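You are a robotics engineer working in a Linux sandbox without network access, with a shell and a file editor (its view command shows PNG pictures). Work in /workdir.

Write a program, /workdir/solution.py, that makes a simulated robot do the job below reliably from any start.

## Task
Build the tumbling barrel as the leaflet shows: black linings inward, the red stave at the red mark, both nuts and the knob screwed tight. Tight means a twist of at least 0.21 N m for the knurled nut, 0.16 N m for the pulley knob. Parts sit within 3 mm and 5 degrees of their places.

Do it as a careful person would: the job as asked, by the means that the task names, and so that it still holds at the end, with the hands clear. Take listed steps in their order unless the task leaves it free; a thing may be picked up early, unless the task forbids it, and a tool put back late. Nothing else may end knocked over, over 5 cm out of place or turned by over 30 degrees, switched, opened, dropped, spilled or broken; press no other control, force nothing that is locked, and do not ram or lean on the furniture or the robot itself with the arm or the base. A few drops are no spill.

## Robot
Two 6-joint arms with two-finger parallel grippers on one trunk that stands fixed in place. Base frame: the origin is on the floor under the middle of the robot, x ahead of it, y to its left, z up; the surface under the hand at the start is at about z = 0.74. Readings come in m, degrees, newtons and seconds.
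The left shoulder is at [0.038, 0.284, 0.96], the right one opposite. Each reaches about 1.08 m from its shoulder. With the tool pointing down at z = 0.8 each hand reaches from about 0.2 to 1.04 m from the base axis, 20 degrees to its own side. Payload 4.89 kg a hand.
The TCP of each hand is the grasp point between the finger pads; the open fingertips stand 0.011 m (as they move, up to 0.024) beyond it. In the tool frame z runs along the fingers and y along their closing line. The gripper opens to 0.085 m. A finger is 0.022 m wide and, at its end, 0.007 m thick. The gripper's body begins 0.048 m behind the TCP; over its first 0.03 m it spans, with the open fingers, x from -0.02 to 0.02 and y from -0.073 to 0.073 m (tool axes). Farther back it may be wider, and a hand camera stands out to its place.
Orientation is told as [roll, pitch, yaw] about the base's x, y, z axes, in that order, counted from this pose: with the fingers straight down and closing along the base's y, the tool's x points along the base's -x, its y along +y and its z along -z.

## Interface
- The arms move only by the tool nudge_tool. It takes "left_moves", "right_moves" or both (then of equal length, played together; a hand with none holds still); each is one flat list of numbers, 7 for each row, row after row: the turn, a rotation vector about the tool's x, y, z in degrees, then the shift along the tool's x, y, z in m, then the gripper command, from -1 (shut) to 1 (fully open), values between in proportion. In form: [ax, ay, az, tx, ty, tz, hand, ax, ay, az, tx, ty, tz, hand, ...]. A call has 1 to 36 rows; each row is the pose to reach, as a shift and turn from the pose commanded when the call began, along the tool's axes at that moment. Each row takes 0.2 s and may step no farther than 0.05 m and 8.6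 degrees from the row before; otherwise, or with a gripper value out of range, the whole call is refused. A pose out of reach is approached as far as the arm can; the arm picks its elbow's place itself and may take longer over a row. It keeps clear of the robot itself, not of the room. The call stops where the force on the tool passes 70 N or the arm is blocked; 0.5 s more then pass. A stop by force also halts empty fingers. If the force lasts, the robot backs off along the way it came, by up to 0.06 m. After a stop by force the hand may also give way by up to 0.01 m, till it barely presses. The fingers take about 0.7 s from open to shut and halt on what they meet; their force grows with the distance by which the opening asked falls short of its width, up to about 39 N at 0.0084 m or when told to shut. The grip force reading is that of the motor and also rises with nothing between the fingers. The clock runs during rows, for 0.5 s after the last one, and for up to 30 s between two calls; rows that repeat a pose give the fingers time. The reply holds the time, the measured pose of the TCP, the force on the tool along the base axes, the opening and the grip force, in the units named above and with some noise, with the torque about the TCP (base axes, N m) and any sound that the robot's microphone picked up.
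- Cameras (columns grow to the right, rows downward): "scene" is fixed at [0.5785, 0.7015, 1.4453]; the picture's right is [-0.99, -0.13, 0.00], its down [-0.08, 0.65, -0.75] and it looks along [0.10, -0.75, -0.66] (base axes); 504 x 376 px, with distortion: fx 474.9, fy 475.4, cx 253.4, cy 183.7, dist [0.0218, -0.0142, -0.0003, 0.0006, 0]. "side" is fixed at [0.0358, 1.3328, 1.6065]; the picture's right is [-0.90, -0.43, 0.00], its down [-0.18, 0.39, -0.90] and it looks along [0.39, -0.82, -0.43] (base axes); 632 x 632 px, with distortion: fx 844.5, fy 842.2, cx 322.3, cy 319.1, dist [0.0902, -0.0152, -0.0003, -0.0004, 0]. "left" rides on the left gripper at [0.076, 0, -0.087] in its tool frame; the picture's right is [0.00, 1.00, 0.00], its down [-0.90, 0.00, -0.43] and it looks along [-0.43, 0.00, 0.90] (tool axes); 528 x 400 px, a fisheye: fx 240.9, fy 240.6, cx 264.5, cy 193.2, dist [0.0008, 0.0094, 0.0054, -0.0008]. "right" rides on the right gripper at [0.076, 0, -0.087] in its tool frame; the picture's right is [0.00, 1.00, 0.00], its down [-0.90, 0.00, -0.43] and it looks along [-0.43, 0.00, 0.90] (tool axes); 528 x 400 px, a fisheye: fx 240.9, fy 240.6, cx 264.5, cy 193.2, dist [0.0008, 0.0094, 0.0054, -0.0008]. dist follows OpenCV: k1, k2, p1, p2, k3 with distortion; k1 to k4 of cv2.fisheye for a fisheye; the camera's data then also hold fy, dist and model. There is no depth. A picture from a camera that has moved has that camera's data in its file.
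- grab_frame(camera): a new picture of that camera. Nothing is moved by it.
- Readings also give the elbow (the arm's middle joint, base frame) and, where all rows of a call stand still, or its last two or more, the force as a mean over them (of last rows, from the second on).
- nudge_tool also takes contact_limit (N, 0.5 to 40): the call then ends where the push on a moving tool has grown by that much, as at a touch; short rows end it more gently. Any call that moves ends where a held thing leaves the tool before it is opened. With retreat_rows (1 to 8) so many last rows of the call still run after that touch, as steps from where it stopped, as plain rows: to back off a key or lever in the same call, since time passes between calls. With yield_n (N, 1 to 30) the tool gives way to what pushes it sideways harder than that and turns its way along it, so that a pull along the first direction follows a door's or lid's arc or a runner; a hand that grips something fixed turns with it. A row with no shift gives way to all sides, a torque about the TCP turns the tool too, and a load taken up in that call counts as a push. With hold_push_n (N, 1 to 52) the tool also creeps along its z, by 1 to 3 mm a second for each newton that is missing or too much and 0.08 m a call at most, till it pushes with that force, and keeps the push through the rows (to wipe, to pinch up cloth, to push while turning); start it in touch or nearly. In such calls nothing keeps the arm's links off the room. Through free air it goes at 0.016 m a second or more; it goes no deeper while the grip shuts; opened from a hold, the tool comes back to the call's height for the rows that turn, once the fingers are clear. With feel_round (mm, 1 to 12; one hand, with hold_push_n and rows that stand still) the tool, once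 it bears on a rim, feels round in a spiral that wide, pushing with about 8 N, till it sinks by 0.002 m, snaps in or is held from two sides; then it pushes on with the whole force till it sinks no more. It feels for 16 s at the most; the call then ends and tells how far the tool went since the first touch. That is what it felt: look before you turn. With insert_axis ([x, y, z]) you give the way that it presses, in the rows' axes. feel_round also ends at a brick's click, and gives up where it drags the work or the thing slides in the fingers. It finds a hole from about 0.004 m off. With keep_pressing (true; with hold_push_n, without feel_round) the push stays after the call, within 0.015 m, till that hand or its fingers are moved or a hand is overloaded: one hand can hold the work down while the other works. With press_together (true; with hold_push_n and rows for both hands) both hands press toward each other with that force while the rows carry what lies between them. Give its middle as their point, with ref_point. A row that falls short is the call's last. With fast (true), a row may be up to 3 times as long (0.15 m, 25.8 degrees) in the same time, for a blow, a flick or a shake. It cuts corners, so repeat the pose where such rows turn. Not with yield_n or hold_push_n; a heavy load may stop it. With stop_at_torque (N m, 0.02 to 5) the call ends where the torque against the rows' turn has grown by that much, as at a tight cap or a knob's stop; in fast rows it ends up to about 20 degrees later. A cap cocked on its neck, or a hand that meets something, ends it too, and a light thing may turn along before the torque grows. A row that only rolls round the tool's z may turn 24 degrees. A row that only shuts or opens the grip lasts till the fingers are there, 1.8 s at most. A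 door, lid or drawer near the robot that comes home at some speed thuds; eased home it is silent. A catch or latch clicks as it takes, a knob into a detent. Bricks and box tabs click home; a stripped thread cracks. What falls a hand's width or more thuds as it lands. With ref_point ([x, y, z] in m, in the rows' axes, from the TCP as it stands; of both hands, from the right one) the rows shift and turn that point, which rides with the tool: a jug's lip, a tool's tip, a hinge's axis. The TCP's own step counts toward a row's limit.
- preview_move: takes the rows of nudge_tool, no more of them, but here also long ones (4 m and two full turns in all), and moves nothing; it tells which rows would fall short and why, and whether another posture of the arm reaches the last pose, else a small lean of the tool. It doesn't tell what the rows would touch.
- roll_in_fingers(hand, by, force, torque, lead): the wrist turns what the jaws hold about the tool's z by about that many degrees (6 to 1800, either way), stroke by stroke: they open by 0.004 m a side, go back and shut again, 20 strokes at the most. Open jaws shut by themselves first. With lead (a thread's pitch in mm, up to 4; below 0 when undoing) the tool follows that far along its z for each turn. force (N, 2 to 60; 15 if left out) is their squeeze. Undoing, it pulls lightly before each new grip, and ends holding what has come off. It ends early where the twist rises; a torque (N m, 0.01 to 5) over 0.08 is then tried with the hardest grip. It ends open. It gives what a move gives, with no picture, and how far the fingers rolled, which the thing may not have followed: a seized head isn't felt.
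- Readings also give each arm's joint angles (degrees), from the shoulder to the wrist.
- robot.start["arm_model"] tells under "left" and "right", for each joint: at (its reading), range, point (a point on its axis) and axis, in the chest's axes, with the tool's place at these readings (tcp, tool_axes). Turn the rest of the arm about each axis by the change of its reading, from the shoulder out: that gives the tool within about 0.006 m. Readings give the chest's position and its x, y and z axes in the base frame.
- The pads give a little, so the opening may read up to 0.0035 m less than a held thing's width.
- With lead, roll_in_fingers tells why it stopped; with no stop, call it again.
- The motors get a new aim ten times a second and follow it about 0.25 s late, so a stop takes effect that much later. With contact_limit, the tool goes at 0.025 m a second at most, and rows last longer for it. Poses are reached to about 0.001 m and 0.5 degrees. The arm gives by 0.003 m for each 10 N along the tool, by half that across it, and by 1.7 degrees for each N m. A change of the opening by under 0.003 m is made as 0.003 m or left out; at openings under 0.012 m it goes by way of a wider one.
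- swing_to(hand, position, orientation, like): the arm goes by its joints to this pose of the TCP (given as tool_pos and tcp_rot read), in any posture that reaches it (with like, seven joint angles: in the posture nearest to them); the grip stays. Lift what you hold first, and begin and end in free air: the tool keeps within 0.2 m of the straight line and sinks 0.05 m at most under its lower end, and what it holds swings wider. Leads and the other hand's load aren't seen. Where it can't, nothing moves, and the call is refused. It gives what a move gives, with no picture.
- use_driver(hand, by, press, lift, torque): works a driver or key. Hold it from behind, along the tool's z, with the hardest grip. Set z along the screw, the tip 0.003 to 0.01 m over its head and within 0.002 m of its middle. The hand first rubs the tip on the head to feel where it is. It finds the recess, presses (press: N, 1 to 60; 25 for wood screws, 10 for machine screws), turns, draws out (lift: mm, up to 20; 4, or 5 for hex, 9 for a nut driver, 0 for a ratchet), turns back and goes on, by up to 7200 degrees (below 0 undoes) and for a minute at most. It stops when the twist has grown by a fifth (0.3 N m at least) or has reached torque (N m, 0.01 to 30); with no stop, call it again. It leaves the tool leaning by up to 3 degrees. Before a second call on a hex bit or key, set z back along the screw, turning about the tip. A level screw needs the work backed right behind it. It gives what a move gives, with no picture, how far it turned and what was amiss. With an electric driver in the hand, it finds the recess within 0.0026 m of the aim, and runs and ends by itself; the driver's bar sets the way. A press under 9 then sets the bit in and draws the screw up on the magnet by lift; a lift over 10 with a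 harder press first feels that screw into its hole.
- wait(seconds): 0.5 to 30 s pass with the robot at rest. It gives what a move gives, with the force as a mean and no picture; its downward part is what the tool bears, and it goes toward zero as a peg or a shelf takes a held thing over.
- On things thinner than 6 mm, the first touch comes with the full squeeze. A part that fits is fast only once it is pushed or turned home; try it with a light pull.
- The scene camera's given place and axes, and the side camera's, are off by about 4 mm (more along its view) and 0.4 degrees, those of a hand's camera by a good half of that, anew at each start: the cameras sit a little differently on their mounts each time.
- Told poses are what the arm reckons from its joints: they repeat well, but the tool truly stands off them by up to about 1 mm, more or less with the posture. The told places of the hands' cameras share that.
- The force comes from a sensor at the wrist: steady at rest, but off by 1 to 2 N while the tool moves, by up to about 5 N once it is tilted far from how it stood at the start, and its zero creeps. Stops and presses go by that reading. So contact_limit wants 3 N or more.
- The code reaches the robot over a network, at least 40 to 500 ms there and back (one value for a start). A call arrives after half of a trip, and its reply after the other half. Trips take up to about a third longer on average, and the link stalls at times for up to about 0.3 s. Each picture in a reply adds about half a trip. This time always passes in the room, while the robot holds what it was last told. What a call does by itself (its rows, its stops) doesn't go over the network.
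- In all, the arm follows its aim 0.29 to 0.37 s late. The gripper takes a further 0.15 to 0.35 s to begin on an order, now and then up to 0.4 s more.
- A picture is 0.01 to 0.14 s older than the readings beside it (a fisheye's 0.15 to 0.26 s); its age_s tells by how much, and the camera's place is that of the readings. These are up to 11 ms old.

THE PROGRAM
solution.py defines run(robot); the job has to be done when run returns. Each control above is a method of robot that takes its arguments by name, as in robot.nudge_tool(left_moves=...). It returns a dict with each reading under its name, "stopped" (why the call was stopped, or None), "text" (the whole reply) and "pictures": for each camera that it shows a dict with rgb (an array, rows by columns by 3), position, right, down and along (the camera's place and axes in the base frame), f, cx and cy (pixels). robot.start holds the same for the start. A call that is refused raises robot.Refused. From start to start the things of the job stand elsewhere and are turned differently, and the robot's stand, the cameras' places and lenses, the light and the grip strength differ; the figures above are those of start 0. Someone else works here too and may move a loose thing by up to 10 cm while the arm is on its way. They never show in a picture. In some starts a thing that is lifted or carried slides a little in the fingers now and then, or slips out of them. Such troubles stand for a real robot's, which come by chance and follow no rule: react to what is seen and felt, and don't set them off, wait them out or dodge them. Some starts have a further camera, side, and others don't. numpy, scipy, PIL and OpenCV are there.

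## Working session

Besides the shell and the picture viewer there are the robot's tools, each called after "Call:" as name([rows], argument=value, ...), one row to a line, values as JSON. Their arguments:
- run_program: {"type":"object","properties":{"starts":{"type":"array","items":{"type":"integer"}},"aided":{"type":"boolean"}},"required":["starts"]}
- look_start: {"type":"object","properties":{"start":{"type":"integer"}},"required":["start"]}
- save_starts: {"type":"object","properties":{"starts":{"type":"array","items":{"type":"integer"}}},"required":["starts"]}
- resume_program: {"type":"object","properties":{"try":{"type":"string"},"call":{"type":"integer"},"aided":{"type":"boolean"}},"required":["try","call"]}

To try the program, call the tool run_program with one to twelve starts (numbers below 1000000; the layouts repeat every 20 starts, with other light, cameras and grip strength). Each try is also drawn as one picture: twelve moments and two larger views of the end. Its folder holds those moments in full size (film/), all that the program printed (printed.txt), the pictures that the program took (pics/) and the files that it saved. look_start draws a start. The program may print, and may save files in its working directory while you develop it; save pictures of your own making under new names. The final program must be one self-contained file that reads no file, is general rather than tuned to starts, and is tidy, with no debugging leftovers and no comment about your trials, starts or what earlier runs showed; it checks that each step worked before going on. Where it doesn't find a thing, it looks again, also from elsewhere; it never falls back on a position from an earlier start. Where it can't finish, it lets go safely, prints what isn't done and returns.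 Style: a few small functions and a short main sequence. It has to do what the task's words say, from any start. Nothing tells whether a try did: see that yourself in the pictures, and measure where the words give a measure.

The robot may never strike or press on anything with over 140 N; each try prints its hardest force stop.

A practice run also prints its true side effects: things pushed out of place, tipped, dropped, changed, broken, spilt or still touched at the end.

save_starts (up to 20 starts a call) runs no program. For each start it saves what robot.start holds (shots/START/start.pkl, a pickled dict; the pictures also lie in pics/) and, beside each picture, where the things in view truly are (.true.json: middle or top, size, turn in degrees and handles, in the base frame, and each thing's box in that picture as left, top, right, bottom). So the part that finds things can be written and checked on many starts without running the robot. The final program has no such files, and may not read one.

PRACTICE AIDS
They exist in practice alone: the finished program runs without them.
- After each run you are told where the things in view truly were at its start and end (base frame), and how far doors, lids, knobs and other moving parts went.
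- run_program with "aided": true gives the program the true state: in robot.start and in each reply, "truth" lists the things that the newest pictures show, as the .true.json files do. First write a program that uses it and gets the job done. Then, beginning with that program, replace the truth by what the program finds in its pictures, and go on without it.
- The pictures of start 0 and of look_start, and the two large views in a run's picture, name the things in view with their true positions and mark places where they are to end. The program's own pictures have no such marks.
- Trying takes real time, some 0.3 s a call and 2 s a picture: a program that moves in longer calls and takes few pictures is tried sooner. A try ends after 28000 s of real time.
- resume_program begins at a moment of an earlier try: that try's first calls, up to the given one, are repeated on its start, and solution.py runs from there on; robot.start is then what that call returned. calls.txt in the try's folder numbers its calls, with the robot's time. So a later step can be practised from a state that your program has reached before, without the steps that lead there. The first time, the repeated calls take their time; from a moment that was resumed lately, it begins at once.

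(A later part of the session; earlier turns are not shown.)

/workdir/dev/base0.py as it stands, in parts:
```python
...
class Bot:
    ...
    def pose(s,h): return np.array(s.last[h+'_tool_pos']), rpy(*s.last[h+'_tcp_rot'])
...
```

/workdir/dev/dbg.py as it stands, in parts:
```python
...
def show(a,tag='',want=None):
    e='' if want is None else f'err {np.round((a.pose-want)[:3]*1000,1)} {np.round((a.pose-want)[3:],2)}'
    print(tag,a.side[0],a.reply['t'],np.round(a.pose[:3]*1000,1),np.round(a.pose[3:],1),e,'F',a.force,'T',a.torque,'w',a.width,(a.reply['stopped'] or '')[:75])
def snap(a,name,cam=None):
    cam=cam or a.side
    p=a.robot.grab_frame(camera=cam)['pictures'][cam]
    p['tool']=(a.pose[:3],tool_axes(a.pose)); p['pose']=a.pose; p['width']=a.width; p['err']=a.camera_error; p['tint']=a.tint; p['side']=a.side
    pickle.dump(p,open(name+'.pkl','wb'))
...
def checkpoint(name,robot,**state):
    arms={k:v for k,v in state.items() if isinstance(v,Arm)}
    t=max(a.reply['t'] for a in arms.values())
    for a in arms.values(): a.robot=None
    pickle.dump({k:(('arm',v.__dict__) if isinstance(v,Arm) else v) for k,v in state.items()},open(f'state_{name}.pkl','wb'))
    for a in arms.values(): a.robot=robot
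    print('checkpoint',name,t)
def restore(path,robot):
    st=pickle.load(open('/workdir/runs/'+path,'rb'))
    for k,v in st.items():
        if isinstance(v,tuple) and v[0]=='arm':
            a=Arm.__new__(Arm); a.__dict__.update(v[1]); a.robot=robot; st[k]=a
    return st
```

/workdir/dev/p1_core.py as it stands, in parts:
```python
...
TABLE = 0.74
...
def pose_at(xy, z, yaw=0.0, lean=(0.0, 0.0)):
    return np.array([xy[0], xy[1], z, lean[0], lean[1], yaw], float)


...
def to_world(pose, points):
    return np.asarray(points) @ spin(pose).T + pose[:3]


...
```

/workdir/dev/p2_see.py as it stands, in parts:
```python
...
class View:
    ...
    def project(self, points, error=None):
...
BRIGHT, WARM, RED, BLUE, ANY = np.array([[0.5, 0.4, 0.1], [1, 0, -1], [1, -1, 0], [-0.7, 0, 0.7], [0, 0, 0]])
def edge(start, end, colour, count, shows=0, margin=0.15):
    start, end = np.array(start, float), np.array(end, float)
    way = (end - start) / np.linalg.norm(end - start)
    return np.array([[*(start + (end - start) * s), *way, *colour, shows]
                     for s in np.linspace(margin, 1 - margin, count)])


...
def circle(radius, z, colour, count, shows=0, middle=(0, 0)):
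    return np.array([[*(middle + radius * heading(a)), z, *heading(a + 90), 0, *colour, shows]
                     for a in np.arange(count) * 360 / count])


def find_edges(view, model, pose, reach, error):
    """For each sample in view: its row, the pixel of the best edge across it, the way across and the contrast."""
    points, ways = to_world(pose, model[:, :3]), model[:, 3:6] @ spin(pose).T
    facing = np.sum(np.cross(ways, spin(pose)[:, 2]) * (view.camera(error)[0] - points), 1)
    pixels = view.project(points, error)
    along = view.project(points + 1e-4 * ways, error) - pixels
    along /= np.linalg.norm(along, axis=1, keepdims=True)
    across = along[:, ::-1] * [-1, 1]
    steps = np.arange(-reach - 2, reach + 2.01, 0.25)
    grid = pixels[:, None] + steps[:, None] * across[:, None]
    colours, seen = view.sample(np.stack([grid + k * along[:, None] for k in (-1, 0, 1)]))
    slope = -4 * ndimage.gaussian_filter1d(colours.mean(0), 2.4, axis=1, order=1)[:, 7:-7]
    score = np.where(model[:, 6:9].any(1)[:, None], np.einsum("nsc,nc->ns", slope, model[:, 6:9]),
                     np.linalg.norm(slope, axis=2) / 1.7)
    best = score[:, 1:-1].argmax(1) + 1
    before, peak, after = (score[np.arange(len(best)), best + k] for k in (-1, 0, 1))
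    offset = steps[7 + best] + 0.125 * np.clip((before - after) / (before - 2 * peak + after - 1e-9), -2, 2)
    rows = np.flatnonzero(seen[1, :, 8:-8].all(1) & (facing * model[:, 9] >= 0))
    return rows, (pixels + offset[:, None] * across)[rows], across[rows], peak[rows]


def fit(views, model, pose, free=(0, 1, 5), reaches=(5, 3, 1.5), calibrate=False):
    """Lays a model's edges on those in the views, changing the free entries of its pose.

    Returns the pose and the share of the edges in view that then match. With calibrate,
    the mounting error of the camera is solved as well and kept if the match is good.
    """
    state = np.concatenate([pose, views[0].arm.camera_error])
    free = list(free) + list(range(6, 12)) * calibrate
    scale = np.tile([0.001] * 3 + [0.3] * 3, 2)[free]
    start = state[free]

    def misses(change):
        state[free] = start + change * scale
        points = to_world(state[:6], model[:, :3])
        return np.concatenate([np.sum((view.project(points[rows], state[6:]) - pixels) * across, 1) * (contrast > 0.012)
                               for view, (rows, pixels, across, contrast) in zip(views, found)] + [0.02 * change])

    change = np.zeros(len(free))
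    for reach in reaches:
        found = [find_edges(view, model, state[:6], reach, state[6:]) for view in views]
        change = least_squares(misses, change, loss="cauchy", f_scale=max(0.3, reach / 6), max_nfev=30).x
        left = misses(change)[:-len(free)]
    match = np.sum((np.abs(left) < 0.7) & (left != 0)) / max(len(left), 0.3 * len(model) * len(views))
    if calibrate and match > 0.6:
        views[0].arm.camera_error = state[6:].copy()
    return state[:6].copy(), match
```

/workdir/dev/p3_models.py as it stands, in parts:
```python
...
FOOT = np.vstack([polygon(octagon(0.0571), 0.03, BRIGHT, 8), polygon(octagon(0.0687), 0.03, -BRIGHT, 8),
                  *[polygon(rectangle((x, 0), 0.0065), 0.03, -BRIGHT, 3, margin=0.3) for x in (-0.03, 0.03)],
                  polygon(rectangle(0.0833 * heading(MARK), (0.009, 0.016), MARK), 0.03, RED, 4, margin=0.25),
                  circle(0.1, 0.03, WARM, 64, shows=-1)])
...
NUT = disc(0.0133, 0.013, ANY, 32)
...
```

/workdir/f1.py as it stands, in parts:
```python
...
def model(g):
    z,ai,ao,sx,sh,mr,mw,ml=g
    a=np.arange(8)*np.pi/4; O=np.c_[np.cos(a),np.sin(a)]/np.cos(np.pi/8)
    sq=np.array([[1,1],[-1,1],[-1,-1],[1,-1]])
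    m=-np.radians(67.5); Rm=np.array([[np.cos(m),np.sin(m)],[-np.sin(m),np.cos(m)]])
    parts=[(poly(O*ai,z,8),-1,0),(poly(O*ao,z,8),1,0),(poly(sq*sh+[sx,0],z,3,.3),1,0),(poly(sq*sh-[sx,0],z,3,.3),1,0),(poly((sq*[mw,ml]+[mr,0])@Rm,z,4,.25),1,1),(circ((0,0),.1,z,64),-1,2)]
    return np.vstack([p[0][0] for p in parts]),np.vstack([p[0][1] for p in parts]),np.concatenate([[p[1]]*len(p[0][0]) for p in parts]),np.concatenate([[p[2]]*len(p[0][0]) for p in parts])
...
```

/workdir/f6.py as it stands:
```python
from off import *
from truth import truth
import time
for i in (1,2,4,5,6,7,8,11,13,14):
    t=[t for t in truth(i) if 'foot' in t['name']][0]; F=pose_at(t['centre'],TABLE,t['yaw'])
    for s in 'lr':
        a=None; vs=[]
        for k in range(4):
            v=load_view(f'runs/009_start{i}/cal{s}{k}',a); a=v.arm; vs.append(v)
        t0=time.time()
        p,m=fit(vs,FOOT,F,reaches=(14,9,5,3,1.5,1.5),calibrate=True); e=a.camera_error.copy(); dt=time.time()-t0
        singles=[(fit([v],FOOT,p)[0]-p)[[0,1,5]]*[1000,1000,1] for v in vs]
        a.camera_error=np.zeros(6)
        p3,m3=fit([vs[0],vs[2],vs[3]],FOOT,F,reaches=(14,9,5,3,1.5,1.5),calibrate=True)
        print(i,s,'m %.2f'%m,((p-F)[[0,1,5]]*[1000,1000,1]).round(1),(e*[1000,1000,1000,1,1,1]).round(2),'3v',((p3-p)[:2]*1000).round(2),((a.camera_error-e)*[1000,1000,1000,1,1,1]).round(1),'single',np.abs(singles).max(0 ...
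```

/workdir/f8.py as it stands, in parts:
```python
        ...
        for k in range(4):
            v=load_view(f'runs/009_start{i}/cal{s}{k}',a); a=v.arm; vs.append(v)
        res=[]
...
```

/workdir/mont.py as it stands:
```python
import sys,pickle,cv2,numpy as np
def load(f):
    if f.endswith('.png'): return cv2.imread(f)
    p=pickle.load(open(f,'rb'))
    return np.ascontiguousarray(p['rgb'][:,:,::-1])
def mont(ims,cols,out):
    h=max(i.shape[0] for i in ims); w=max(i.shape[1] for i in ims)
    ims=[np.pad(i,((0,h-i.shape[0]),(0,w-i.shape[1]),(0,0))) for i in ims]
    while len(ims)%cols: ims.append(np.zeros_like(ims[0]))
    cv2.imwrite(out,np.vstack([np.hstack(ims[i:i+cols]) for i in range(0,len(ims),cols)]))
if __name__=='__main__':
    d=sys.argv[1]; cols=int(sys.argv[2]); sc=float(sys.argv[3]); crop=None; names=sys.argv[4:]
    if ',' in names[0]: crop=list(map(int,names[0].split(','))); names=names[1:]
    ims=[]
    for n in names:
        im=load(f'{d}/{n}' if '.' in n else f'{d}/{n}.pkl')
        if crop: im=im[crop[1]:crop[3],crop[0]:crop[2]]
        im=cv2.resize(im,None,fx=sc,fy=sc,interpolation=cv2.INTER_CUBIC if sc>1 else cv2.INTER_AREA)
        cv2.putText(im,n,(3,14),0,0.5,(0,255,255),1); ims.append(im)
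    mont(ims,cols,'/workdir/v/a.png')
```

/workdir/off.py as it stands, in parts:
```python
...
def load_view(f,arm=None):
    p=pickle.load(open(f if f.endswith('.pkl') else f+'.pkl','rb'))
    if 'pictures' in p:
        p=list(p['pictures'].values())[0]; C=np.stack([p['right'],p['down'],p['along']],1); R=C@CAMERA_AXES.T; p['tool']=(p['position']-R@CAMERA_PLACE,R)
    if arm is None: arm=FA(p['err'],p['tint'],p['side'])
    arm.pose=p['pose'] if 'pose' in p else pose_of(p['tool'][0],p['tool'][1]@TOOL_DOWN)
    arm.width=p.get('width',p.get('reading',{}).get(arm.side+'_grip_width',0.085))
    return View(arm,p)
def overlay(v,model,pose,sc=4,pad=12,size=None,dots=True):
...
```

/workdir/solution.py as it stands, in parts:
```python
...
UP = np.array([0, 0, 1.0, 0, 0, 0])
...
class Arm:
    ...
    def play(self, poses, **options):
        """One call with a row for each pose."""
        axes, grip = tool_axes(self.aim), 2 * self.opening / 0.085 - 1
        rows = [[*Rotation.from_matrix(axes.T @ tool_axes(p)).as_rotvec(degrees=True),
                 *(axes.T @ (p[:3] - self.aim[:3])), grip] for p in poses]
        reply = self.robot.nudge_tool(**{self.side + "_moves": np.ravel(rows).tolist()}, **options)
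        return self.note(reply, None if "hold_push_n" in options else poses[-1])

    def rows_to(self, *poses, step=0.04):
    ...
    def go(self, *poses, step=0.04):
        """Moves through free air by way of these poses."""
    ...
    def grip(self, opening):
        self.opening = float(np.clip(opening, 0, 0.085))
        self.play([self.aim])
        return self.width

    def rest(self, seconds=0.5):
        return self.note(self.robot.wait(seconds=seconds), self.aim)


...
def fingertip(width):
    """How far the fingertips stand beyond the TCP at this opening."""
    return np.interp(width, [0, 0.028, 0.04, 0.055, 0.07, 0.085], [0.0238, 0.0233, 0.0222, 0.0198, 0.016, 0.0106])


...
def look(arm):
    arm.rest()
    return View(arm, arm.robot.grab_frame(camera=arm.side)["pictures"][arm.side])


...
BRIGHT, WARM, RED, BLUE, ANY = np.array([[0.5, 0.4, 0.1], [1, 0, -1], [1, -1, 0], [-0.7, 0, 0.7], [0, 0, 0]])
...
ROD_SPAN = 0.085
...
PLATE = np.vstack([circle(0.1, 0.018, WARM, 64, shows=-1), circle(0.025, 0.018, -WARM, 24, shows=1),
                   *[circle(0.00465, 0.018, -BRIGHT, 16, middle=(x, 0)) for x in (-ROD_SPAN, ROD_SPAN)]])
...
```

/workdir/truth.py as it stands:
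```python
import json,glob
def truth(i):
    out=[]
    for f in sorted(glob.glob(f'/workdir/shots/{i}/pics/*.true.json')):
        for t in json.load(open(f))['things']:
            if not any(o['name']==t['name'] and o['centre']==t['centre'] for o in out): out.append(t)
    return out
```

View /workdir/v/a.png

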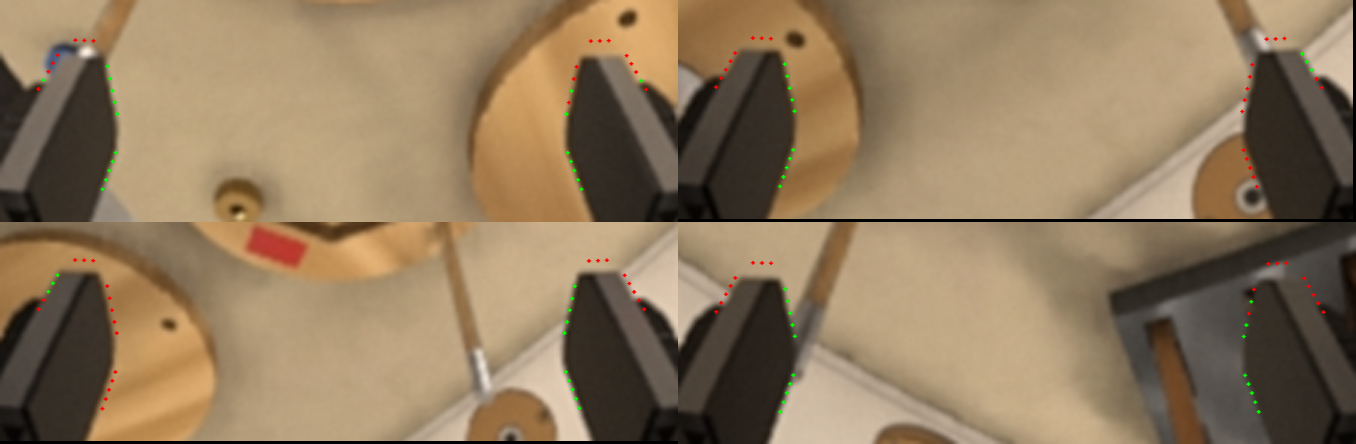

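```bash
cd /workdir && cat > f9.py <<'E'
from off import *
from truth import truth
def fingers(y0,t,h,th,x0=0):
    out=[]
    for s in (1,-1):
        y=s*y0; Y=s*(y0+th)
        for a,b,n in [((x0-h,y,-t),(x0+h,y,-t),5),((x0+h,y,-t),(x0+h,y,-t+.02),5),((x0-h,Y,-t),(x0-h,y,-t),3),((x0-h,Y,-t+.012),(x0-h,Y,-t),3)]:
            out.append(edge(a,b,-s*BRIGHT,n,margin=0.25))
    return out
D=[]
for i in (1,2,4,5,6,7,8,11,13,14):
    t=[t for t in truth(i) if 'foot' in t['name']][0]; F=pose_at(t['centre'],TABLE,t['yaw'])
    for s in 'lr':
        a=None; vs=[]
        for k in range(4):
            v=load_view(f'runs/009_start{i}/cal{s}{k}',a); a=v.arm; vs.append(v)
        p,m=fit(vs,FOOT,F,free=(0,1,3,4,5),reaches=(14,9,5,3,1.5,1.5),calibrate=True)
        for v in vs: v.clear=np.ones_like(v.clear)
        D.append(vs)
g=np.array([0.0425,0.008,0.011,0.007])
for reach in (6,4,3):
    M=np.vstack(fingers(*g)); found=[[find_edges(v,M,v.pose,reach,v.arm.camera_error) for v in vs] for vs in D]
    def res(x):
        M=np.vstack(fingers(*x[:4])); out=[]
        for j,(vs,fs) in enumerate(zip(D,found)):
            for v,(rows,px,ac,ct) in zip(vs,fs):
                out.append(np.sum((v.project(to_world(v.pose,M[rows,:3]+[*x[4+2*j:6+2*j],0]))-px)*ac,1)*(ct>0.04))
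        return np.concatenate(out+[x[4:]*300])
    r=least_squares(res,np.r_[g,np.zeros(40)],x_scale=1e-3,loss='cauchy',f_scale=0.5); g=r.x[:4]; print(g*1000,np.median(np.abs(r.fun)))
print((r.x[4:].reshape(-1,2)*1000).round(1).T)
M=np.vstack(fingers(*g))
mont([overlay(D[j][1],M+np.r_[r.x[4+2*j:6+2*j],np.zeros(8)],D[j][1].pose,sc=3) for j in range(4)],2,'v/a.png')
E
python3 f9.py
```

```text
[42.2379  8.9247  9.6085  8.248 ] 0.18090784235288712
[42.2431  8.9805  9.5957  8.2994] 0.1735865483364079
[42.2464  8.9864  9.5952  8.3032] 0.17118876022112242
[[ 0.3  0.2  0.2  0.2  0.   0.7 -0.1  0.5 -0.2  0.3 -0.1  0.6  0.3  0.4  0.4 -0.5  0.  -0.2  0.1 -0. ]
 [ 1.  -0.2 -0.2  0.7 -0.1 -0.3  0.8 -0.1 -0.4  0.4 -0.6 -0.4 -0.5 -0.2  0.3 -0.2  0.4 -0.4 -0.1 -0.6]]
```

```bash
cd /workdir && python3 - <<'E'
s=open('dev/p2_see.py').read()
s=s.replace('''    rows = np.flatnonzero(seen[1, :, 8:-8].all(1) & (facing * model[:, 9] >= 0))''','''    rows = np.flatnonzero((seen[1, :, 8:-8].all(1) | (model is FINGERS)) & (facing * model[:, 9] >= 0))''')
a=s.index('def fit(')
s=s[:a]+'''FINGERS = np.vstack([edge((x, side * y, z), (to_x, side * to_y, to_z), -side * BRIGHT, count, margin=0.25)
                     for side in (1, -1) for x, y, z, to_x, to_y, to_z, count in (
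                         (-0.0096, 0.04225, -0.009, 0.0096, 0.04225, -0.009, 5),
                         (0.0096, 0.04225, -0.009, 0.0096, 0.04225, 0.011, 5),
                         (-0.0096, 0.05055, -0.009, -0.0096, 0.04225, -0.009, 3),
                         (-0.0096, 0.05055, 0.003, -0.0096, 0.05055, -0.009, 3))])


def fit(views, model, pose, free=(0, 1, 5), reaches=(5, 3, 1.5), calibrate=False):
    """Lays a model's edges on those in the views, changing the free entries of its pose.

    Returns the pose and the share of the edges in view that then match. With calibrate, the
    camera's mounting error is solved as well, with the open fingers as a second mark.
    """
    state = np.concatenate([pose, views[0].arm.camera_error])
    free = list(free) + list(range(6, 12)) * calibrate
    scale = np.tile([0.001] * 3 + [0.3] * 3, 2)[free]
    start = state[free]
    sights = [(view, model, state[:6]) for view in views] + [(view, FINGERS, view.pose) for view in views] * calibrate

    def misses(change):
        state[free] = start + change * scale
        gaps = [np.sum((view.project(to_world(at, edges[rows, :3]), state[6:]) - pixels) * across, 1) * (contrast > 0.012)
                for (view, edges, at), (rows, pixels, across, contrast) in zip(sights, found)]
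        return np.concatenate(gaps + [0.02 * change])

    change = np.zeros(len(free))
    for reach in reaches:
        found = [find_edges(*sight, reach, state[6:]) for sight in sights]
        change = least_squares(misses, change, loss="cauchy", f_scale=max(0.3, reach / 6), max_nfev=30).x
        left = misses(change)[:-len(free)]
    match = np.sum((np.abs(left) < 0.7) & (left != 0)) / max(len(left), 0.3 * len(model) * len(views))
    if calibrate and match > 0.6:
        views[0].arm.camera_error = state[6:].copy()
    return state[:6].copy(), match
'''
open('dev/p2_see.py','w').write(s)
E
python3 f6.py | cut -c1-150
python3 - <<'E'
from off import *
for n,z in (('nut0_down',.898),('nut0_roll0',.894),('nut0_roll1',.891),('nut0_roll2',.89),('nut0_done',.89)):
    v=load_view('runs/013_start11/'+n); M=np.vstack([NUT,circle(.0045,.013,-BRIGHT,16,shows=1)])
    q,m=fit([v],M,pose_at((.6135,.1018),z),free=(0,1,2)); print(n,v.pose,q,m)
E
```

```text
1 l m 0.93 [0.  0.1 0.4] [ 4.3  -1.07 -5.69  0.04 -0.17 -0.04] 3v [-0.    0.04] [-0.  -0.   0.1  0.  -0.  -0. ] single [0.11 0.14 0.21] 0.2s
1 r m 0.91 [-1.   1.   0.6] [ 2.17 -0.11 -1.96  0.   -0.47 -0.33] 3v [0.04 0.06] [ 0.  -0.1 -0.1  0.   0.  -0. ] single [0.12 0.14 0.13] 0.2s
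2 l m 0.93 [ 0.7 -0.1  0.3] [ 1.5  -0.4  -2.56  0.09 -0.32 -0.38] 3v [0.03 0.11] [-0.  -0.2  0.  -0.  -0.  -0.1] single [0.14 0.2  0.32] 0.2s
2 r m 0.95 [-0.2 -0.1  0.4] [-1.93 -0.86 -0.4  -0.24 -0.36 -0.31] 3v [ 0.03 -0.04] [-0.   0.1 -0.   0.   0.   0.1] single [0.11 0.12 0.18] 0.2s
4 l m 0.94 [-0.2  0.2  0.3] [-0.78 -2.45  0.89 -0.12 -0.25 -0.08] 3v [-0.01 -0.02] [-0.   0.1  0.   0.   0.   0. ] single [0.09 0.1  0.12] 0.2s
4 r m 0.96 [-0.5  1.2  0.3] [ 2.15  0.93 -2.61 -0.29 -0.23 -0.14] 3v [ 0.02 -0.03] [-0.1  0.  -0.  -0.   0.   0. ] single [0.09 0.05 0.23] 0.2s
5 l m 0.95 [ 1.6 -0.3 -0.2] [ 3.45 -0.33 -2.11 -0.01 -0.14  0.  ] 3v [-0.07 -0.05] [-0.   0.2  0.1  0.  -0.   0.1] single [0.14 0.14 0.17] 0.2s
5 r m 0.94 [ 0.2 -0.  -0.3] [-0.81  1.1  -5.52 -0.13 -0.11 -0.16] 3v [-0.    0.09] [-0.  -0.1 -0.   0.   0.  -0.1] single [0.16 0.21 0.12] 0.2s
6 l m 0.95 [ 0.6  0.1 -0.4] [ 0.38 -1.29  0.17  0.07 -0.29  0.2 ] 3v [0.09 0.02] [ 0.  -0.1 -0.1  0.   0.  -0.1] single [0.33 0.16 0.17] 0.2s
6 r m 0.96 [-0.1 -0.1 -0.2] [-0.39 -0.32 -4.74 -0.3  -0.13 -0.21] 3v [-0.05 -0.01] [-0.  -0.   0.1  0.   0.  -0. ] single [0.12 0.15 0.2 ] 0.2s
7 l m 0.94 [-0.3  0.5  0.6] [-3.16 -1.04  0.44  0.02 -0.49 -0.41] 3v [ 0.01 -0.04] [ 0. -0. -0. -0. -0.  0.] single [0.15 0.13 0.13] 0.2s
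7 r m 0.95 [-0.5  1.1  0.2] [-0.59  1.57 -0.74 -0.21 -0.46 -0.05] 3v [ 0.04 -0.03] [-0.   0.1 -0.   0.   0.   0. ] single [0.18 0.14 0.23] 0.2s
8 l m 0.90 [-0.6  0.6  0.3] [-0.69 -1.2  -2.53 -0.02 -0.25 -0.04] 3v [-0.03 -0.03] [-0.  0.  0.  0. -0.  0.] single [0.08 0.11 0.24] 0.2s
8 r m 0.90 [ 0.1 -0.2  0.4] [-1.54 -2.38  0.85 -0.03 -0.31 -0.09] 3v [0.01 0.03] [-0.  -0.1  0.  -0.   0.  -0. ] single [0.15 0.11 0.06] 0.2s
11 l m 0.93 [-1.3  1.  -0.2] [ 1.16  0.98  0.18  0.11 -0.19 -0.2 ] 3v [0.02 0.01] [ 0.  -0.   0.1  0.  -0.  -0. ] single [0.09 0.08 0.14] 0.2s
11 r m 0.91 [-0.2  0.5 -0.3] [ 0.89  0.04  3.19  0.03 -0.39  0.05] 3v [-0.04  0.06] [ 0.  -0.1  0.  -0.   0.  -0.1] single [0.32 0.27 0.15] 0.2s
13 l m 0.97 [ 0.2 -0.3 -0.1] [ 0.09  2.38 -2.43 -0.47 -0.36  0.09] 3v [ 0.02 -0.01] [ 0.  0.  0.  0. -0.  0.] single [0.07 0.12 0.24] 0.2s
13 r m 0.92 [ 1.1 -0.5 -0.5] [-3.75  0.66  2.88  0.05 -0.29 -0.33] 3v [ 0.08 -0.02] [ 0.   0.1 -0.   0.   0.   0.1] single [0.2  0.1  0.19] 0.2s
14 l m 0.93 [-0.1 -0.2  0.4] [-1.69 -0.76  0.39  0.   -0.34 -0.01] 3v [ 0.01 -0.02] [ 0.  0. -0. -0. -0.  0.] single [0.03 0.06 0.19] 0.2s
14 r m 0.88 [ 0.3 -0.2  0.3] [-0.49  0.78 -3.19 -0.17 -0.19 -0.22] 3v [0.05 0.01] [0.  0.1 0.  0.  0.  0. ] single [0.12 0.04 0.1 ] 0.2s
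nut0_down [ 0.6137  0.1012  0.9234 -0.0003  0.1     0.2   ] [0.6139 0.1002 0.8982 0.     0.     0.    ] 0.7666666666666667
nut0_roll0 [   0.6129    0.1013    0.9213   -0.5559   -0.3755 -119.3984] [0.6123 0.1011 0.8943 0.     0.     0.    ] 0.775
nut0_roll1 [   0.6135    0.1021    0.9182   -0.4167   -0.3411 -118.8991] [0.6125 0.1005 0.8908 0.     0.     0.    ] 0.7
nut0_roll2 [ 0.6132  0.1019  0.917  -1.0807 -0.0455 36.1047] [0.614  0.101  0.8898 0.     0.     0.    ] 0.7
nut0_done [ 0.6134  0.1018  0.9668 -1.0807 -0.0455 36.1047] [0.6113 0.0986 0.8955 0.     0.     0.    ] 0.8
```

```bash
cd /workdir && grep -n ' 372.1 ' runs/013_start11/calls.txt; cat > dev/e9.py <<'E'
def run(robot):
    st=restore('013_start11/state_spacers.pkl',robot); L,R,F,T=st['L'],st['R'],st['F'],st['T']
    def pick(name,P,r,yaw=0):
        R.opening=min(0.085,2*r+0.024)
        p=pose_at(P,TABLE+fingertip(2*r)+0.0015,yaw)
        R.go(R.aim*[1,1,0,1,1,1]+0.98*UP,p*[1,1,0,1,1,1]+0.98*UP,p+0.04*UP)
        R.go(p,step=0.02); R.grip(0); show(R,'  grip',p); off=P-R.pose; R.go(p+0.02*UP,step=0.01); R.go(p*[1,1,0,1,1,1]+0.99*UP)
        return off
    M=np.vstack([NUT,circle(.0045,.013,-BRIGHT,16,shows=1)])
    for k,x in enumerate((-ROD_SPAN,ROD_SPAN)):
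        off=pick(f'nut{k}',pose_at([(0.4641,-0.251),(0.4534,-0.3326)][k],TABLE),0.0133,0)
        t=pose_at(to_world(F,[x,0,0]),0.908-off[2],-130)
        R.go(t*[1,1,0,1,1,1]+0.99*UP,t+0.004*UP); R.play(R.rows_to(t-0.013*UP,step=0.001),contact_limit=5); show(R,'  down',t); R.rest(); show(R,'  rest',t)
        z=R.pose[2]
        for j in range(9):
            out=[]
            for part in range(2 if j<6 else 6):
                n=6 if j<6 else 2
                a=R.aim.copy(); R.play([a+[0,0,-0.001*24*(i+1)/360,0,0,-24*(i+1)] for i in range(n)]+[a+[0,0,-0.001*24*n/360,0,0,-24*n]]*0); out.append(f'{R.torque[2]:.2f}/{R.force[2]:.0f}') if False else None
                break
            break
        break
E
cat > dev/e9.py <<'E'
def run(robot):
    st=restore('013_start11/state_spacers.pkl',robot); L,R,F,T=st['L'],st['R'],st['F'],st['T']
    def pick(P,r,yaw=0):
        R.opening=min(0.085,2*r+0.024)
        p=pose_at(P,TABLE+fingertip(2*r)+0.0015,yaw)
        R.go(R.aim*[1,1,0,1,1,1]+0.98*UP,p*[1,1,0,1,1,1]+0.98*UP,p+0.04*UP)
        R.go(p,step=0.02); R.grip(0); off=P-R.pose; R.go(p+0.02*UP,step=0.01); R.go(p*[1,1,0,1,1,1]+0.99*UP)
        return off
    M=np.vstack([NUT,circle(.0045,.013,-BRIGHT,16,shows=1)])
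    def roll(by,lead=0.0,n=None,**o):
        a=R.aim.copy(); n=n or int(np.ceil(abs(by)/23.5))
        return R.play([a-np.array([0,0,lead*by/360,0,0,by])*(i+1)/n for i in range(n)],**o)
    for k,x in enumerate((-ROD_SPAN,)):
        off=pick(pose_at([(0.4641,-0.251),(0.4534,-0.3326)][k],TABLE),0.0133,0)
        t=pose_at(to_world(F,[x,0,0]),0.908-off[2],165)
        R.go(t*[1,1,0,1,1,1]+0.99*UP,t+0.004*UP); R.play(R.rows_to(t-0.013*UP,step=0.001),contact_limit=5); show(R,'  down',t); R.rest(); show(R,'  rest',t)
        nut=pose_at(t,R.pose[2]+off[2])
        for j in range(11):
            out=[]; parts=2 if nut[2]>0.8918 else 8
            for part in range(parts):
                roll(300/parts,0.001); out.append(f'{R.torque[2]:.2f}/{R.force[2]:.0f}/{np.hypot(*R.force[:2]):.0f}')
            R.grip(0.036); roll(-300); v=look(R); nut,m=fit([v],M,nut-0.0008*UP,free=(0,1,2)); snap(R,f'n{j}')
            print(j,R.reply['t'],(R.pose[:3]*1000).round(1),(nut[:3]*1000).round(1),round(m,2),*out)
            if nut[2]<0.8903: break
            R.grip(0)
        R.go(R.aim+0.05*UP)
    checkpoint('nut0',robot,L=L,R=R,F=F,T=T)
E
cat dev/p[0-9]_*.py dev/dbg.py dev/e9.py > solution.py
```

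```text
233:233 372.1 s wait
```

Call:
resume_program(try="013_start11", call=234)

```text
start 11: the program ran to its end; ended at 494 s after 78 calls; force stops 0; side effects: none; picture: runs/014_start11/film.png
truly, at the start (base frame, m): barrel foot middle [0.616, 0.016, 0.824], turned -88.0 degrees; barrel stave middle [0.533, 0.294, 0.806], turned 82.0 degrees; barrel stave middle [0.583, 0.287, 0.806], turned 82.0 degrees; barrel stave middle [0.632, 0.28, 0.806], turned 82.0 degrees; barrel stave middle [0.682, 0.273, 0.806], turned 82.0 degrees; red hatch stave middle [0.522, 0.214, 0.806], turned 82.0 degrees; barrel stave middle [0.572, 0.207, 0.806], turned 82.0 degrees; barrel stave middle [0.621, 0.2, 0.806], turned 82.0 degrees; barrel stave middle [0.671, 0.193, 0.806], turned 82.0 degrees; lifter bar middle [0.577, 0.353, 0.8], turned -98.0 degrees; lifter bar middle [0.656, 0.342, 0.8], turned -98.0 degrees; barrel top plate middle [0.677, -0.25, 0.776], turned 77.0 degrees; nylon spacer middle [0.47, 0.092, 0.744], turned 33.0 degrees; nylon spacer middle [0.481, -0.18, 0.744], turned -82.0 degrees; belt pulley middle [0.501, -0.433, 0.748], turned -118.0 degrees; knurled nut middle [0.464, -0.251, 0.746], turned -58.0 degrees
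truly, at the end (base frame, m): barrel foot middle [0.616, 0.016, 0.824], turned -88.0 degrees; barrel stave middle [0.637, 0.076, 0.812], turned -21.0 degrees; barrel stave middle [0.557, 0.038, 0.812], turned 69.0 degrees; red hatch stave middle [0.559, -0.01, 0.812], turned 114.0 degrees; barrel stave middle [0.672, 0.043, 0.812], turned -66.0 degrees; barrel stave middle [0.589, 0.074, 0.812], turned 24.0 degrees; barrel top plate middle [0.615, 0.017, 0.9], turned 92.0 degrees; nylon spacer middle [0.614, 0.101, 0.886], turned 33.0 degrees; nylon spacer middle [0.618, -0.068, 0.886], turned -81.0 degrees; belt pulley middle [0.501, -0.433, 0.748], turned -118.0 degrees; knurled nut middle [0.613, 0.101, 0.897], turned -131.0 degrees; knurled nut middle [0.453, -0.333, 0.746], turned -11.0 degrees; pulley knob middle [0.858, -0.327, 0.75], turned -119.0 degrees; stave holder middle [0.605, 0.265, 0.751], turned -98.0 degrees; short post middle [0.48, 0.525, 0.769], turned -90.0 degrees; short post middle [0.53, 0.525, 0.769], turned -90.0 degrees
  down r 389.9 [613.6 101.5 930.6] [ -0.1  -0.2 164.9] err [-0.1 -0.1 -2.1] [-0.15 -0.17 -0.1 ] F [-0.2 -0.1 -1.8] T [0.01 0.07 0.03] w 0.0279 stopped in row 10 (right hand): the force on the tool changed by as much as
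  rest r 391.0 [613.7 101.5 930.8] [ -0.1  -0.2 164.9] err [ 0.  -0.1 -1.9] [-0.15 -0.17 -0.1 ] F [-0.2 -0.2 -1.8] T [0.   0.1  0.03] w 0.0279 
0 401.9 [613.8 101.4 930.2] [619.7 100.4 912.5] 0.43 0.04/-1/1 0.03/-2/1
1 414.3 [613.7 101.5 929.4] [615.5 101.2 901.7] 0.62 0.06/-1/1 0.07/-0/1
2 426.4 [613.6 101.6 928.6] [613.2 102.3 896. ] 0.68 0.06/-0/1 0.06/-1/1
3 438.5 [613.5 101.3 927.7] [613.2 102.1 894.8] 0.65 0.07/-1/1 0.06/-0/1
4 451.0 [613.6 101.4 927.2] [613.3 102.2 894.1] 0.68 0.06/-1/1 0.06/0/1
5 463.0 [613.4 101.7 926.6] [613.  102.2 892.7] 0.78 0.06/-0/1 0.07/-0/1
6 475.0 [613.5 101.4 925.4] [613.3 102.1 891.7] 0.68 0.06/0/1 0.06/-1/1
7 492.4 [613.8 101.5 924.8] [612.7 102.2 890.3] 0.62 0.07/-1/1 0.06/-1/1 0.06/-1/1 0.05/-0/0 0.06/-1/0 0.06/-2/0 0.07/-1/1 0.07/-1/0
checkpoint nut0 494.0
```

```bash
cd /workdir && tail -1 runs/014_start11/calls.txt; cat > dev/e10.py <<'E'
def run(robot):
    st=restore('014_start11/state_nut0.pkl',robot); L,R,F,T=st['L'],st['R'],st['F'],st['T']
    def pick(P,r,yaw=0,up=0.0015):
        R.opening=min(0.085,2*r+0.024)
        p=pose_at(P,TABLE+fingertip(2*r)+up,yaw)
        R.go(R.aim*[1,1,0,1,1,1]+0.98*UP,p*[1,1,0,1,1,1]+0.98*UP,p+0.04*UP)
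        R.go(p,step=0.02); R.grip(0); show(R,'grip'); off=P-R.pose; R.go(p+0.02*UP,step=0.01); R.go(p*[1,1,0,1,1,1]+1.0*UP)
        return off
    M=np.vstack([NUT,circle(.0045,.013,-BRIGHT,16,shows=1)])
    def roll(by,lead=0.0,n=None,**o):
        a=R.aim.copy(); n=n or int(np.ceil(abs(by)/23.5))
        return R.play([a-np.array([0,0,lead*by/360,0,0,by])*(i+1)/n for i in range(n)],**o)
    def trace(step,limit):
        out=[]; t0=R.torque[2]
        while R.aim[5]>-160:
            roll(step,0.00125); out.append(f'{R.torque[2]-t0:.2f}')
            if R.torque[2]-t0>limit: break
        print('  trace',step,R.pose[2].round(4),*out); return R.torque[2]-t0>limit
    off=pick(pose_at((0.4534,-0.3326),TABLE),0.0133,0)
    t=pose_at(to_world(F,[ROD_SPAN,0,0]),0.908-off[2],165)
    R.go(t*[1,1,0,1,1,1]+0.99*UP,t+0.004*UP); R.go(t-0.004*UP,step=0.001); show(R,'in',t); R.play(R.rows_to(t-0.013*UP,step=0.001),contact_limit=5); show(R,'  down',t)
    for j in range(6):
        roll(320,0.00125); show(R,f'stroke{j}'); R.grip(0.036); roll(-320); R.grip(0)
    for j in range(4):
        if trace(20,0.25): break
        R.grip(0.036); roll(R.aim[5]-165); R.grip(0)
    R.grip(0.04); z=R.aim[2]; R.go(R.aim+0.07*UP)
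    for x in (-1,1,-1):
        t=pose_at(to_world(F,[x*ROD_SPAN,0,0]),z,165); R.go(t+0.07*UP,t); R.grip(0)
        for j in range(3):
            if trace(10,0.3): break
            R.grip(0.036); roll(R.aim[5]-165); R.grip(0)
        R.grip(0.04); R.go(R.aim+0.07*UP)
    R.go(pose_at(F[:2]+(0.04,0),1.06)); v=look(R); snap(R,'top'); print(fit([v],PLATE,pose_at(F,0.864,F[5])),F)
    checkpoint('nuts',robot,L=L,R=R,F=F,T=T)
E
cat dev/p[0-9]_*.py dev/dbg.py dev/e10.py > solution.py
```

```text
312 494.0 s nudge_tool
```

Call:
resume_program(try="014_start11", call=312)

```text
start 11: the program ran to its end; ended at 1000 s after 397 calls; force stops 0; side effects: none; picture: runs/015_start11/film.png
truly, at the start (base frame, m): barrel foot middle [0.616, 0.016, 0.824], turned -88.0 degrees; barrel stave middle [0.533, 0.294, 0.806], turned 82.0 degrees; barrel stave middle [0.583, 0.287, 0.806], turned 82.0 degrees; barrel stave middle [0.632, 0.28, 0.806], turned 82.0 degrees; barrel stave middle [0.682, 0.273, 0.806], turned 82.0 degrees; red hatch stave middle [0.522, 0.214, 0.806], turned 82.0 degrees; barrel stave middle [0.572, 0.207, 0.806], turned 82.0 degrees; barrel stave middle [0.621, 0.2, 0.806], turned 82.0 degrees; barrel stave middle [0.671, 0.193, 0.806], turned 82.0 degrees; lifter bar middle [0.577, 0.353, 0.8], turned -98.0 degrees; lifter bar middle [0.656, 0.342, 0.8], turned -98.0 degrees; barrel top plate middle [0.677, -0.25, 0.776], turned 77.0 degrees; nylon spacer middle [0.47, 0.092, 0.744], turned 33.0 degrees; nylon spacer middle [0.481, -0.18, 0.744], turned -82.0 degrees; belt pulley middle [0.501, -0.433, 0.748], turned -118.0 degrees; knurled nut middle [0.464, -0.251, 0.746], turned -58.0 degrees
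truly, at the end (base frame, m): barrel foot middle [0.619, -0.01, 0.824], turned -96.0 degrees; barrel stave middle [0.649, 0.046, 0.812], turned -29.0 degrees; barrel stave middle [0.564, 0.02, 0.812], turned 61.0 degrees; red hatch stave middle [0.559, -0.027, 0.812], turned 106.0 degrees; barrel stave middle [0.679, 0.009, 0.812], turned -74.0 degrees; barrel stave middle [0.601, 0.051, 0.812], turned 16.0 degrees; barrel top plate middle [0.619, -0.009, 0.9], turned 83.0 degrees; nylon spacer middle [0.629, 0.075, 0.886], turned 25.0 degrees; nylon spacer middle [0.61, -0.094, 0.886], turned -92.0 degrees; belt pulley middle [0.501, -0.433, 0.748], turned -118.0 degrees; knurled nut middle [0.629, 0.075, 0.897], turned -150.0 degrees; knurled nut middle [0.61, -0.094, 0.897], turned 57.0 degrees; pulley knob middle [0.858, -0.327, 0.75], turned -119.0 degrees; short post middle [0.48, 0.525, 0.769], turned -90.0 degrees; short post middle [0.53, 0.525, 0.769], turned -90.0 degrees; tall post middle [0.58, 0.525, 0.794], turned -90.0 degrees
.0 [618.5 -68.8 920.3] [   0.1    0.  -154.6]  F [-0.3  0.  -0.9] T [-0.05 -0.05  0.06] w 0.0276 
stroke3 r 552.0 [618.6 -68.5 919.5] [   0.1    0.  -154.9]  F [ 1.1 -0.3  2.9] T [-0.03  0.1   0.06] w 0.0272 
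stroke4 r 562.3 [618.4 -68.8 918. ] [   0.     0.1 -154.8]  F [ 0.1  0.5 -0.5] T [-0.08  0.01  0.07] w 0.0279 
stroke5 r 572.3 [618.1 -68.7 917.2] [   0.     0.1 -154.6]  F [-0.4  0.2  0. ] T [-0.09 -0.04  0.05] w 0.0276 
  trace 20 0.916 0.01 0.02 0.00 0.02 0.01 0.01 0.01 0.02 0.03 0.04 0.06 0.07 0.09 0.12 0.16 0.22 0.11
  trace 20 0.9151 0.28
  trace 10 0.9167 -0.02 -0.02 -0.01 -0.02 -0.02 -0.02 -0.02 -0.02 -0.02 -0.02 -0.03 -0.02 -0.03 -0.03 -0.02 -0.02 -0.02 -0.02 -0.02 -0.03 -0.03 -0.03 -0.03 -0.03 -0.03 -0.02 -0.03 -0.02 -0.04 -0.03 -0.03 -0.02 -0.02
  trace 10 0.9162 -0.01 -0.01 -0.01 -0.01 -0.01 -0.01 -0.01 -0.01 -0.01 -0.01 -0.02 -0.01 -0.01 0.00 -0.01 -0.01 -0.01 -0.01 -0.01 -0.01 -0.01 -0.01 0.00 -0.01 0.00 -0.01 -0.01 -0.01 -0.01 -0.01 -0.01 -0.01 -0.01
  trace 10 0.9164 0.00 -0.01 0.00 -0.01 0.00 0.00 0.01 0.00 0.00 0.01 0.01 0.00 -0.01 0.00 0.00 0.00 -0.01 0.00 0.00 -0.01 0.00 0.00 0.00 0.00 0.00 0.00 0.01 0.00 0.00 0.00 -0.01 -0.01 0.00
  trace 10 0.9192 0.29 0.13 0.13 0.16 0.14 0.18 0.16 0.12 0.13 0.12 0.12 0.15 0.16 0.12 0.13 0.14 0.12 0.11 0.12 0.11 0.13 0.15 0.14 0.16 0.18 0.11 0.13 0.13 0.13 0.16 0.16 0.12 0.14 0.16 0.14
  trace 10 0.9191 0.00 0.00 0.00 0.00 0.00 0.01 0.00 0.00 -0.01 0.00 0.00 -0.01 0.00 0.00 0.00 -0.01 -0.01 0.00 0.00 0.00 0.00 0.00 0.01 0.00 0.00 0.00 0.00 0.00 -0.01 0.00 0.00 0.00 -0.01
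  trace 10 0.9193 -0.01 -0.01 0.00 -0.01 0.01 0.00 -0.01 -0.02 -0.02 -0.02 -0.02 0.00 0.00 -0.01 -0.01 -0.01 0.00 -0.01 -0.01 -0.01 -0.01 0.00 -0.01 0.00 -0.01 0.00 -0.01 -0.01 0.00 0.00 -0.01 -0.01 -0.01
  trace 10 0.9202 0.00 0.00 0.00 0.00 0.00 -0.01 -0.01 0.00 0.01 0.00 0.00 0.01 0.00 0.01 -0.01 0.00 0.01 0.00 0.00 0.01 0.00 0.01 0.00 0.00 0.00 0.00 0.00 0.00 0.01 0.01 0.00 0.01 0.01
  trace 10 0.9207 0.00 0.00 0.01 0.01 0.00 0.01 0.00 0.00 0.00 0.01 0.02 0.01 0.01 0.02 0.01 0.01 0.01 0.01 0.00 0.00 0.00 0.00 0.01 0.01 0.00 0.00 0.00 0.01 0.01 0.00 0.00 0.00 0.00
  trace 10 0.9201 0.00 0.00 0.01 0.00 0.00 0.01 0.00 0.00 0.00 -0.01 0.01 0.00 0.01 0.01 0.00 0.00 -0.01 -0.01 0.00 0.01 0.00 0.00 0.00 0.00 0.00 -0.01 0.01 0.00 0.02 -0.01 0.00 0.01 0.01
(array([  0.618 ,   0.0185,   0.864 ,   0.    ,   0.    , -89.0422]), np.float64(0.16666666666666666)) [  0.6159   0.0166   0.74     0.       0.     -88.4712]
checkpoint nuts 999.2
```

```bash
cd /workdir && head -7 runs/015_start11/printed.txt | cut -c1-200; ls runs/015_start11/film runs/015_start11/pics | head -30 | tr '\n' ' '
```

```text
grip r 503.9 [ 453.4 -332.5  765. ] [-0.1  0.1  0.2]  F [0.6 0.6 0.2] T [-0.11  0.09  0.05] w 0.0272 
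in r 515.3 [618.5 -68.4 929. ] [ -0.    0.2 165. ] err [ 0.3 -0.  -4. ] [-0.04  0.22  0.  ] F [-0.7  0.2 -1.4] T [-0.07  0.06  0.05] w 0.0272 
  down r 517.6 [618.2 -68.7 923.4] [ -0.    0.2 165. ] err [ 0.  -0.3 -9.6] [-0.04  0.22  0.  ] F [ 0.   0.6 -1. ] T [-0.09  0.07  0.04] w 0.0272 stopped in row 9 (right hand): the force on the tool c
stroke0 r 521.3 [618.2 -68.8 922.2] [   0.1    0.3 -154.8]  F [-2.2 -3.1 -0.6] T [-0.1   0.13  0.07] w 0.0272 
stroke1 r 531.9 [618.3 -68.9 921.2] [   0.     0.1 -154.9]  F [ 0.6  0.7 -0.3] T [-0.14  0.09  0.07] w 0.0279 
stroke2 r 542.0 [618.5 -68.8 920.3] [   0.1    0.  -154.6]  F [-0.3  0.  -0.9] T [-0.05 -0.05  0.06] w 0.0276 
stroke3 r 552.0 [618.6 -68.5 919.5] [   0.1    0.  -154.9]  F [ 1.1 -0.3  2.9] T [-0.03  0.1   0.06] w 0.0272 
runs/015_start11/film: 00_372s.png 01_414s.png 02_437s.png 03_486s.png 04_542s.png 05_603s.png 06_635s.png 07_704s.png 08_783s.png 09_869s.png 10_916s.png 11_1000s.png  runs/015_start11/pics: 770_right.json 770_right.png 771_right.json 771_right.png 
```

View /workdir/runs/015_start11/film.png

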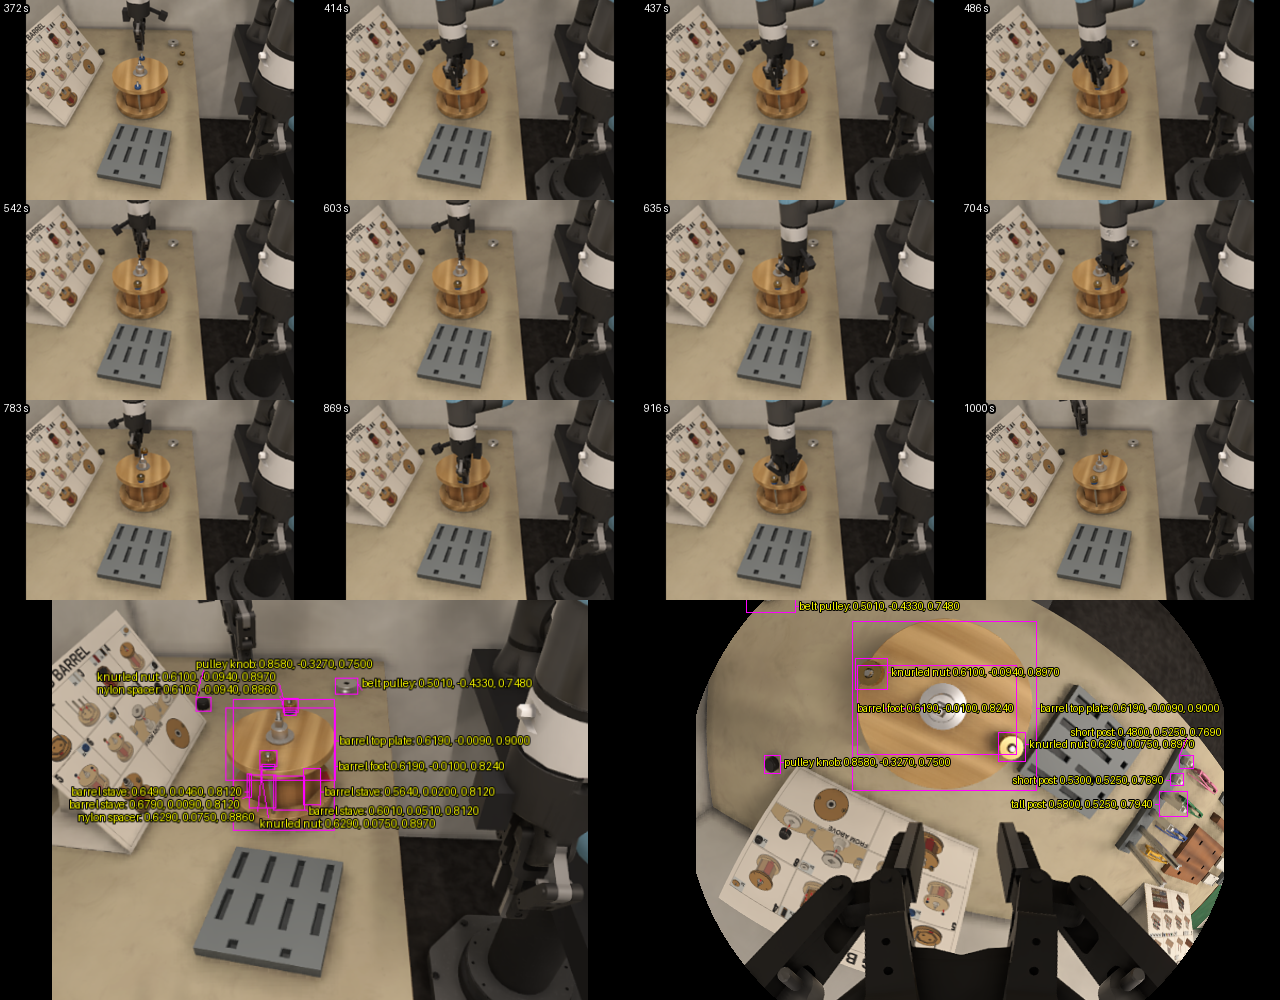

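```bash
cd /workdir && python3 - <<'E'
s=open('dev/e10.py').read()
s=s.replace("while R.aim[5]>-160:","while R.aim[5]>-125:").replace("roll(320,0.00125); show(R,f'stroke{j}'); R.grip(0.036); roll(-320)","roll(300,0.00125); R.grip(0.036); roll(-300)").replace("range(6):\n        roll","range(7):\n        roll").replace("R.grip(0.036); roll(-300); R.grip(0)\n    for j in range(4)","R.grip(0.036); roll(-300); R.grip(0)\n    for j in range(4)")
s=s.replace("out.append(f'{R.torque[2]-t0:.2f}')","out.append(f'{R.torque[2]-t0:.2f}/{np.hypot(*R.force[:2]):.0f}/{R.force[2]:.0f}')").replace("t0=R.torque[2]\n","t0=0.03\n")
s=s.replace("trace(20,0.25)","trace(10,0.2)")
a=s.index("    R.grip(0.04); z=R.aim[2]")
s=s[:a]+'''    def where(F):
        R.grip(0.04); R.go(R.aim+0.07*UP,pose_at(F[:2]+(0.04,0),1.06)); v=look(R); snap(R,f'top{R.reply["t"]:.0f}')
        N=np.vstack([PLATE[:88]]+[circle(0.0133,0.0395,ANY,24,shows=-1,middle=(x,0)) for x in (-ROD_SPAN,ROD_SPAN)])
        q,m=fit([v],N,pose_at(F,0.864,F[5]),reaches=(12,8,5,3,1.5)); print('barrel',q,m); return q-0.124*UP
    z=R.aim[2]; F=where(F)
    for x in (-1,1,-1):
        t=pose_at(to_world(F,[x*ROD_SPAN,0,0]),z,165); R.go(t+0.07*UP,t); R.grip(0)
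        for j in range(3):
            if trace(6,0.3): break
            R.grip(0.036); roll(R.aim[5]-165); R.grip(0)
        F=where(F)
    checkpoint('nuts',robot,L=L,R=R,F=F,T=T)
'''
s=s.replace("for j in range(7):","for j in range(6):")
open('dev/e10.py','w').write(s)
E
cat dev/p[0-9]_*.py dev/dbg.py dev/e10.py > solution.py
```

```text
(no output)
```

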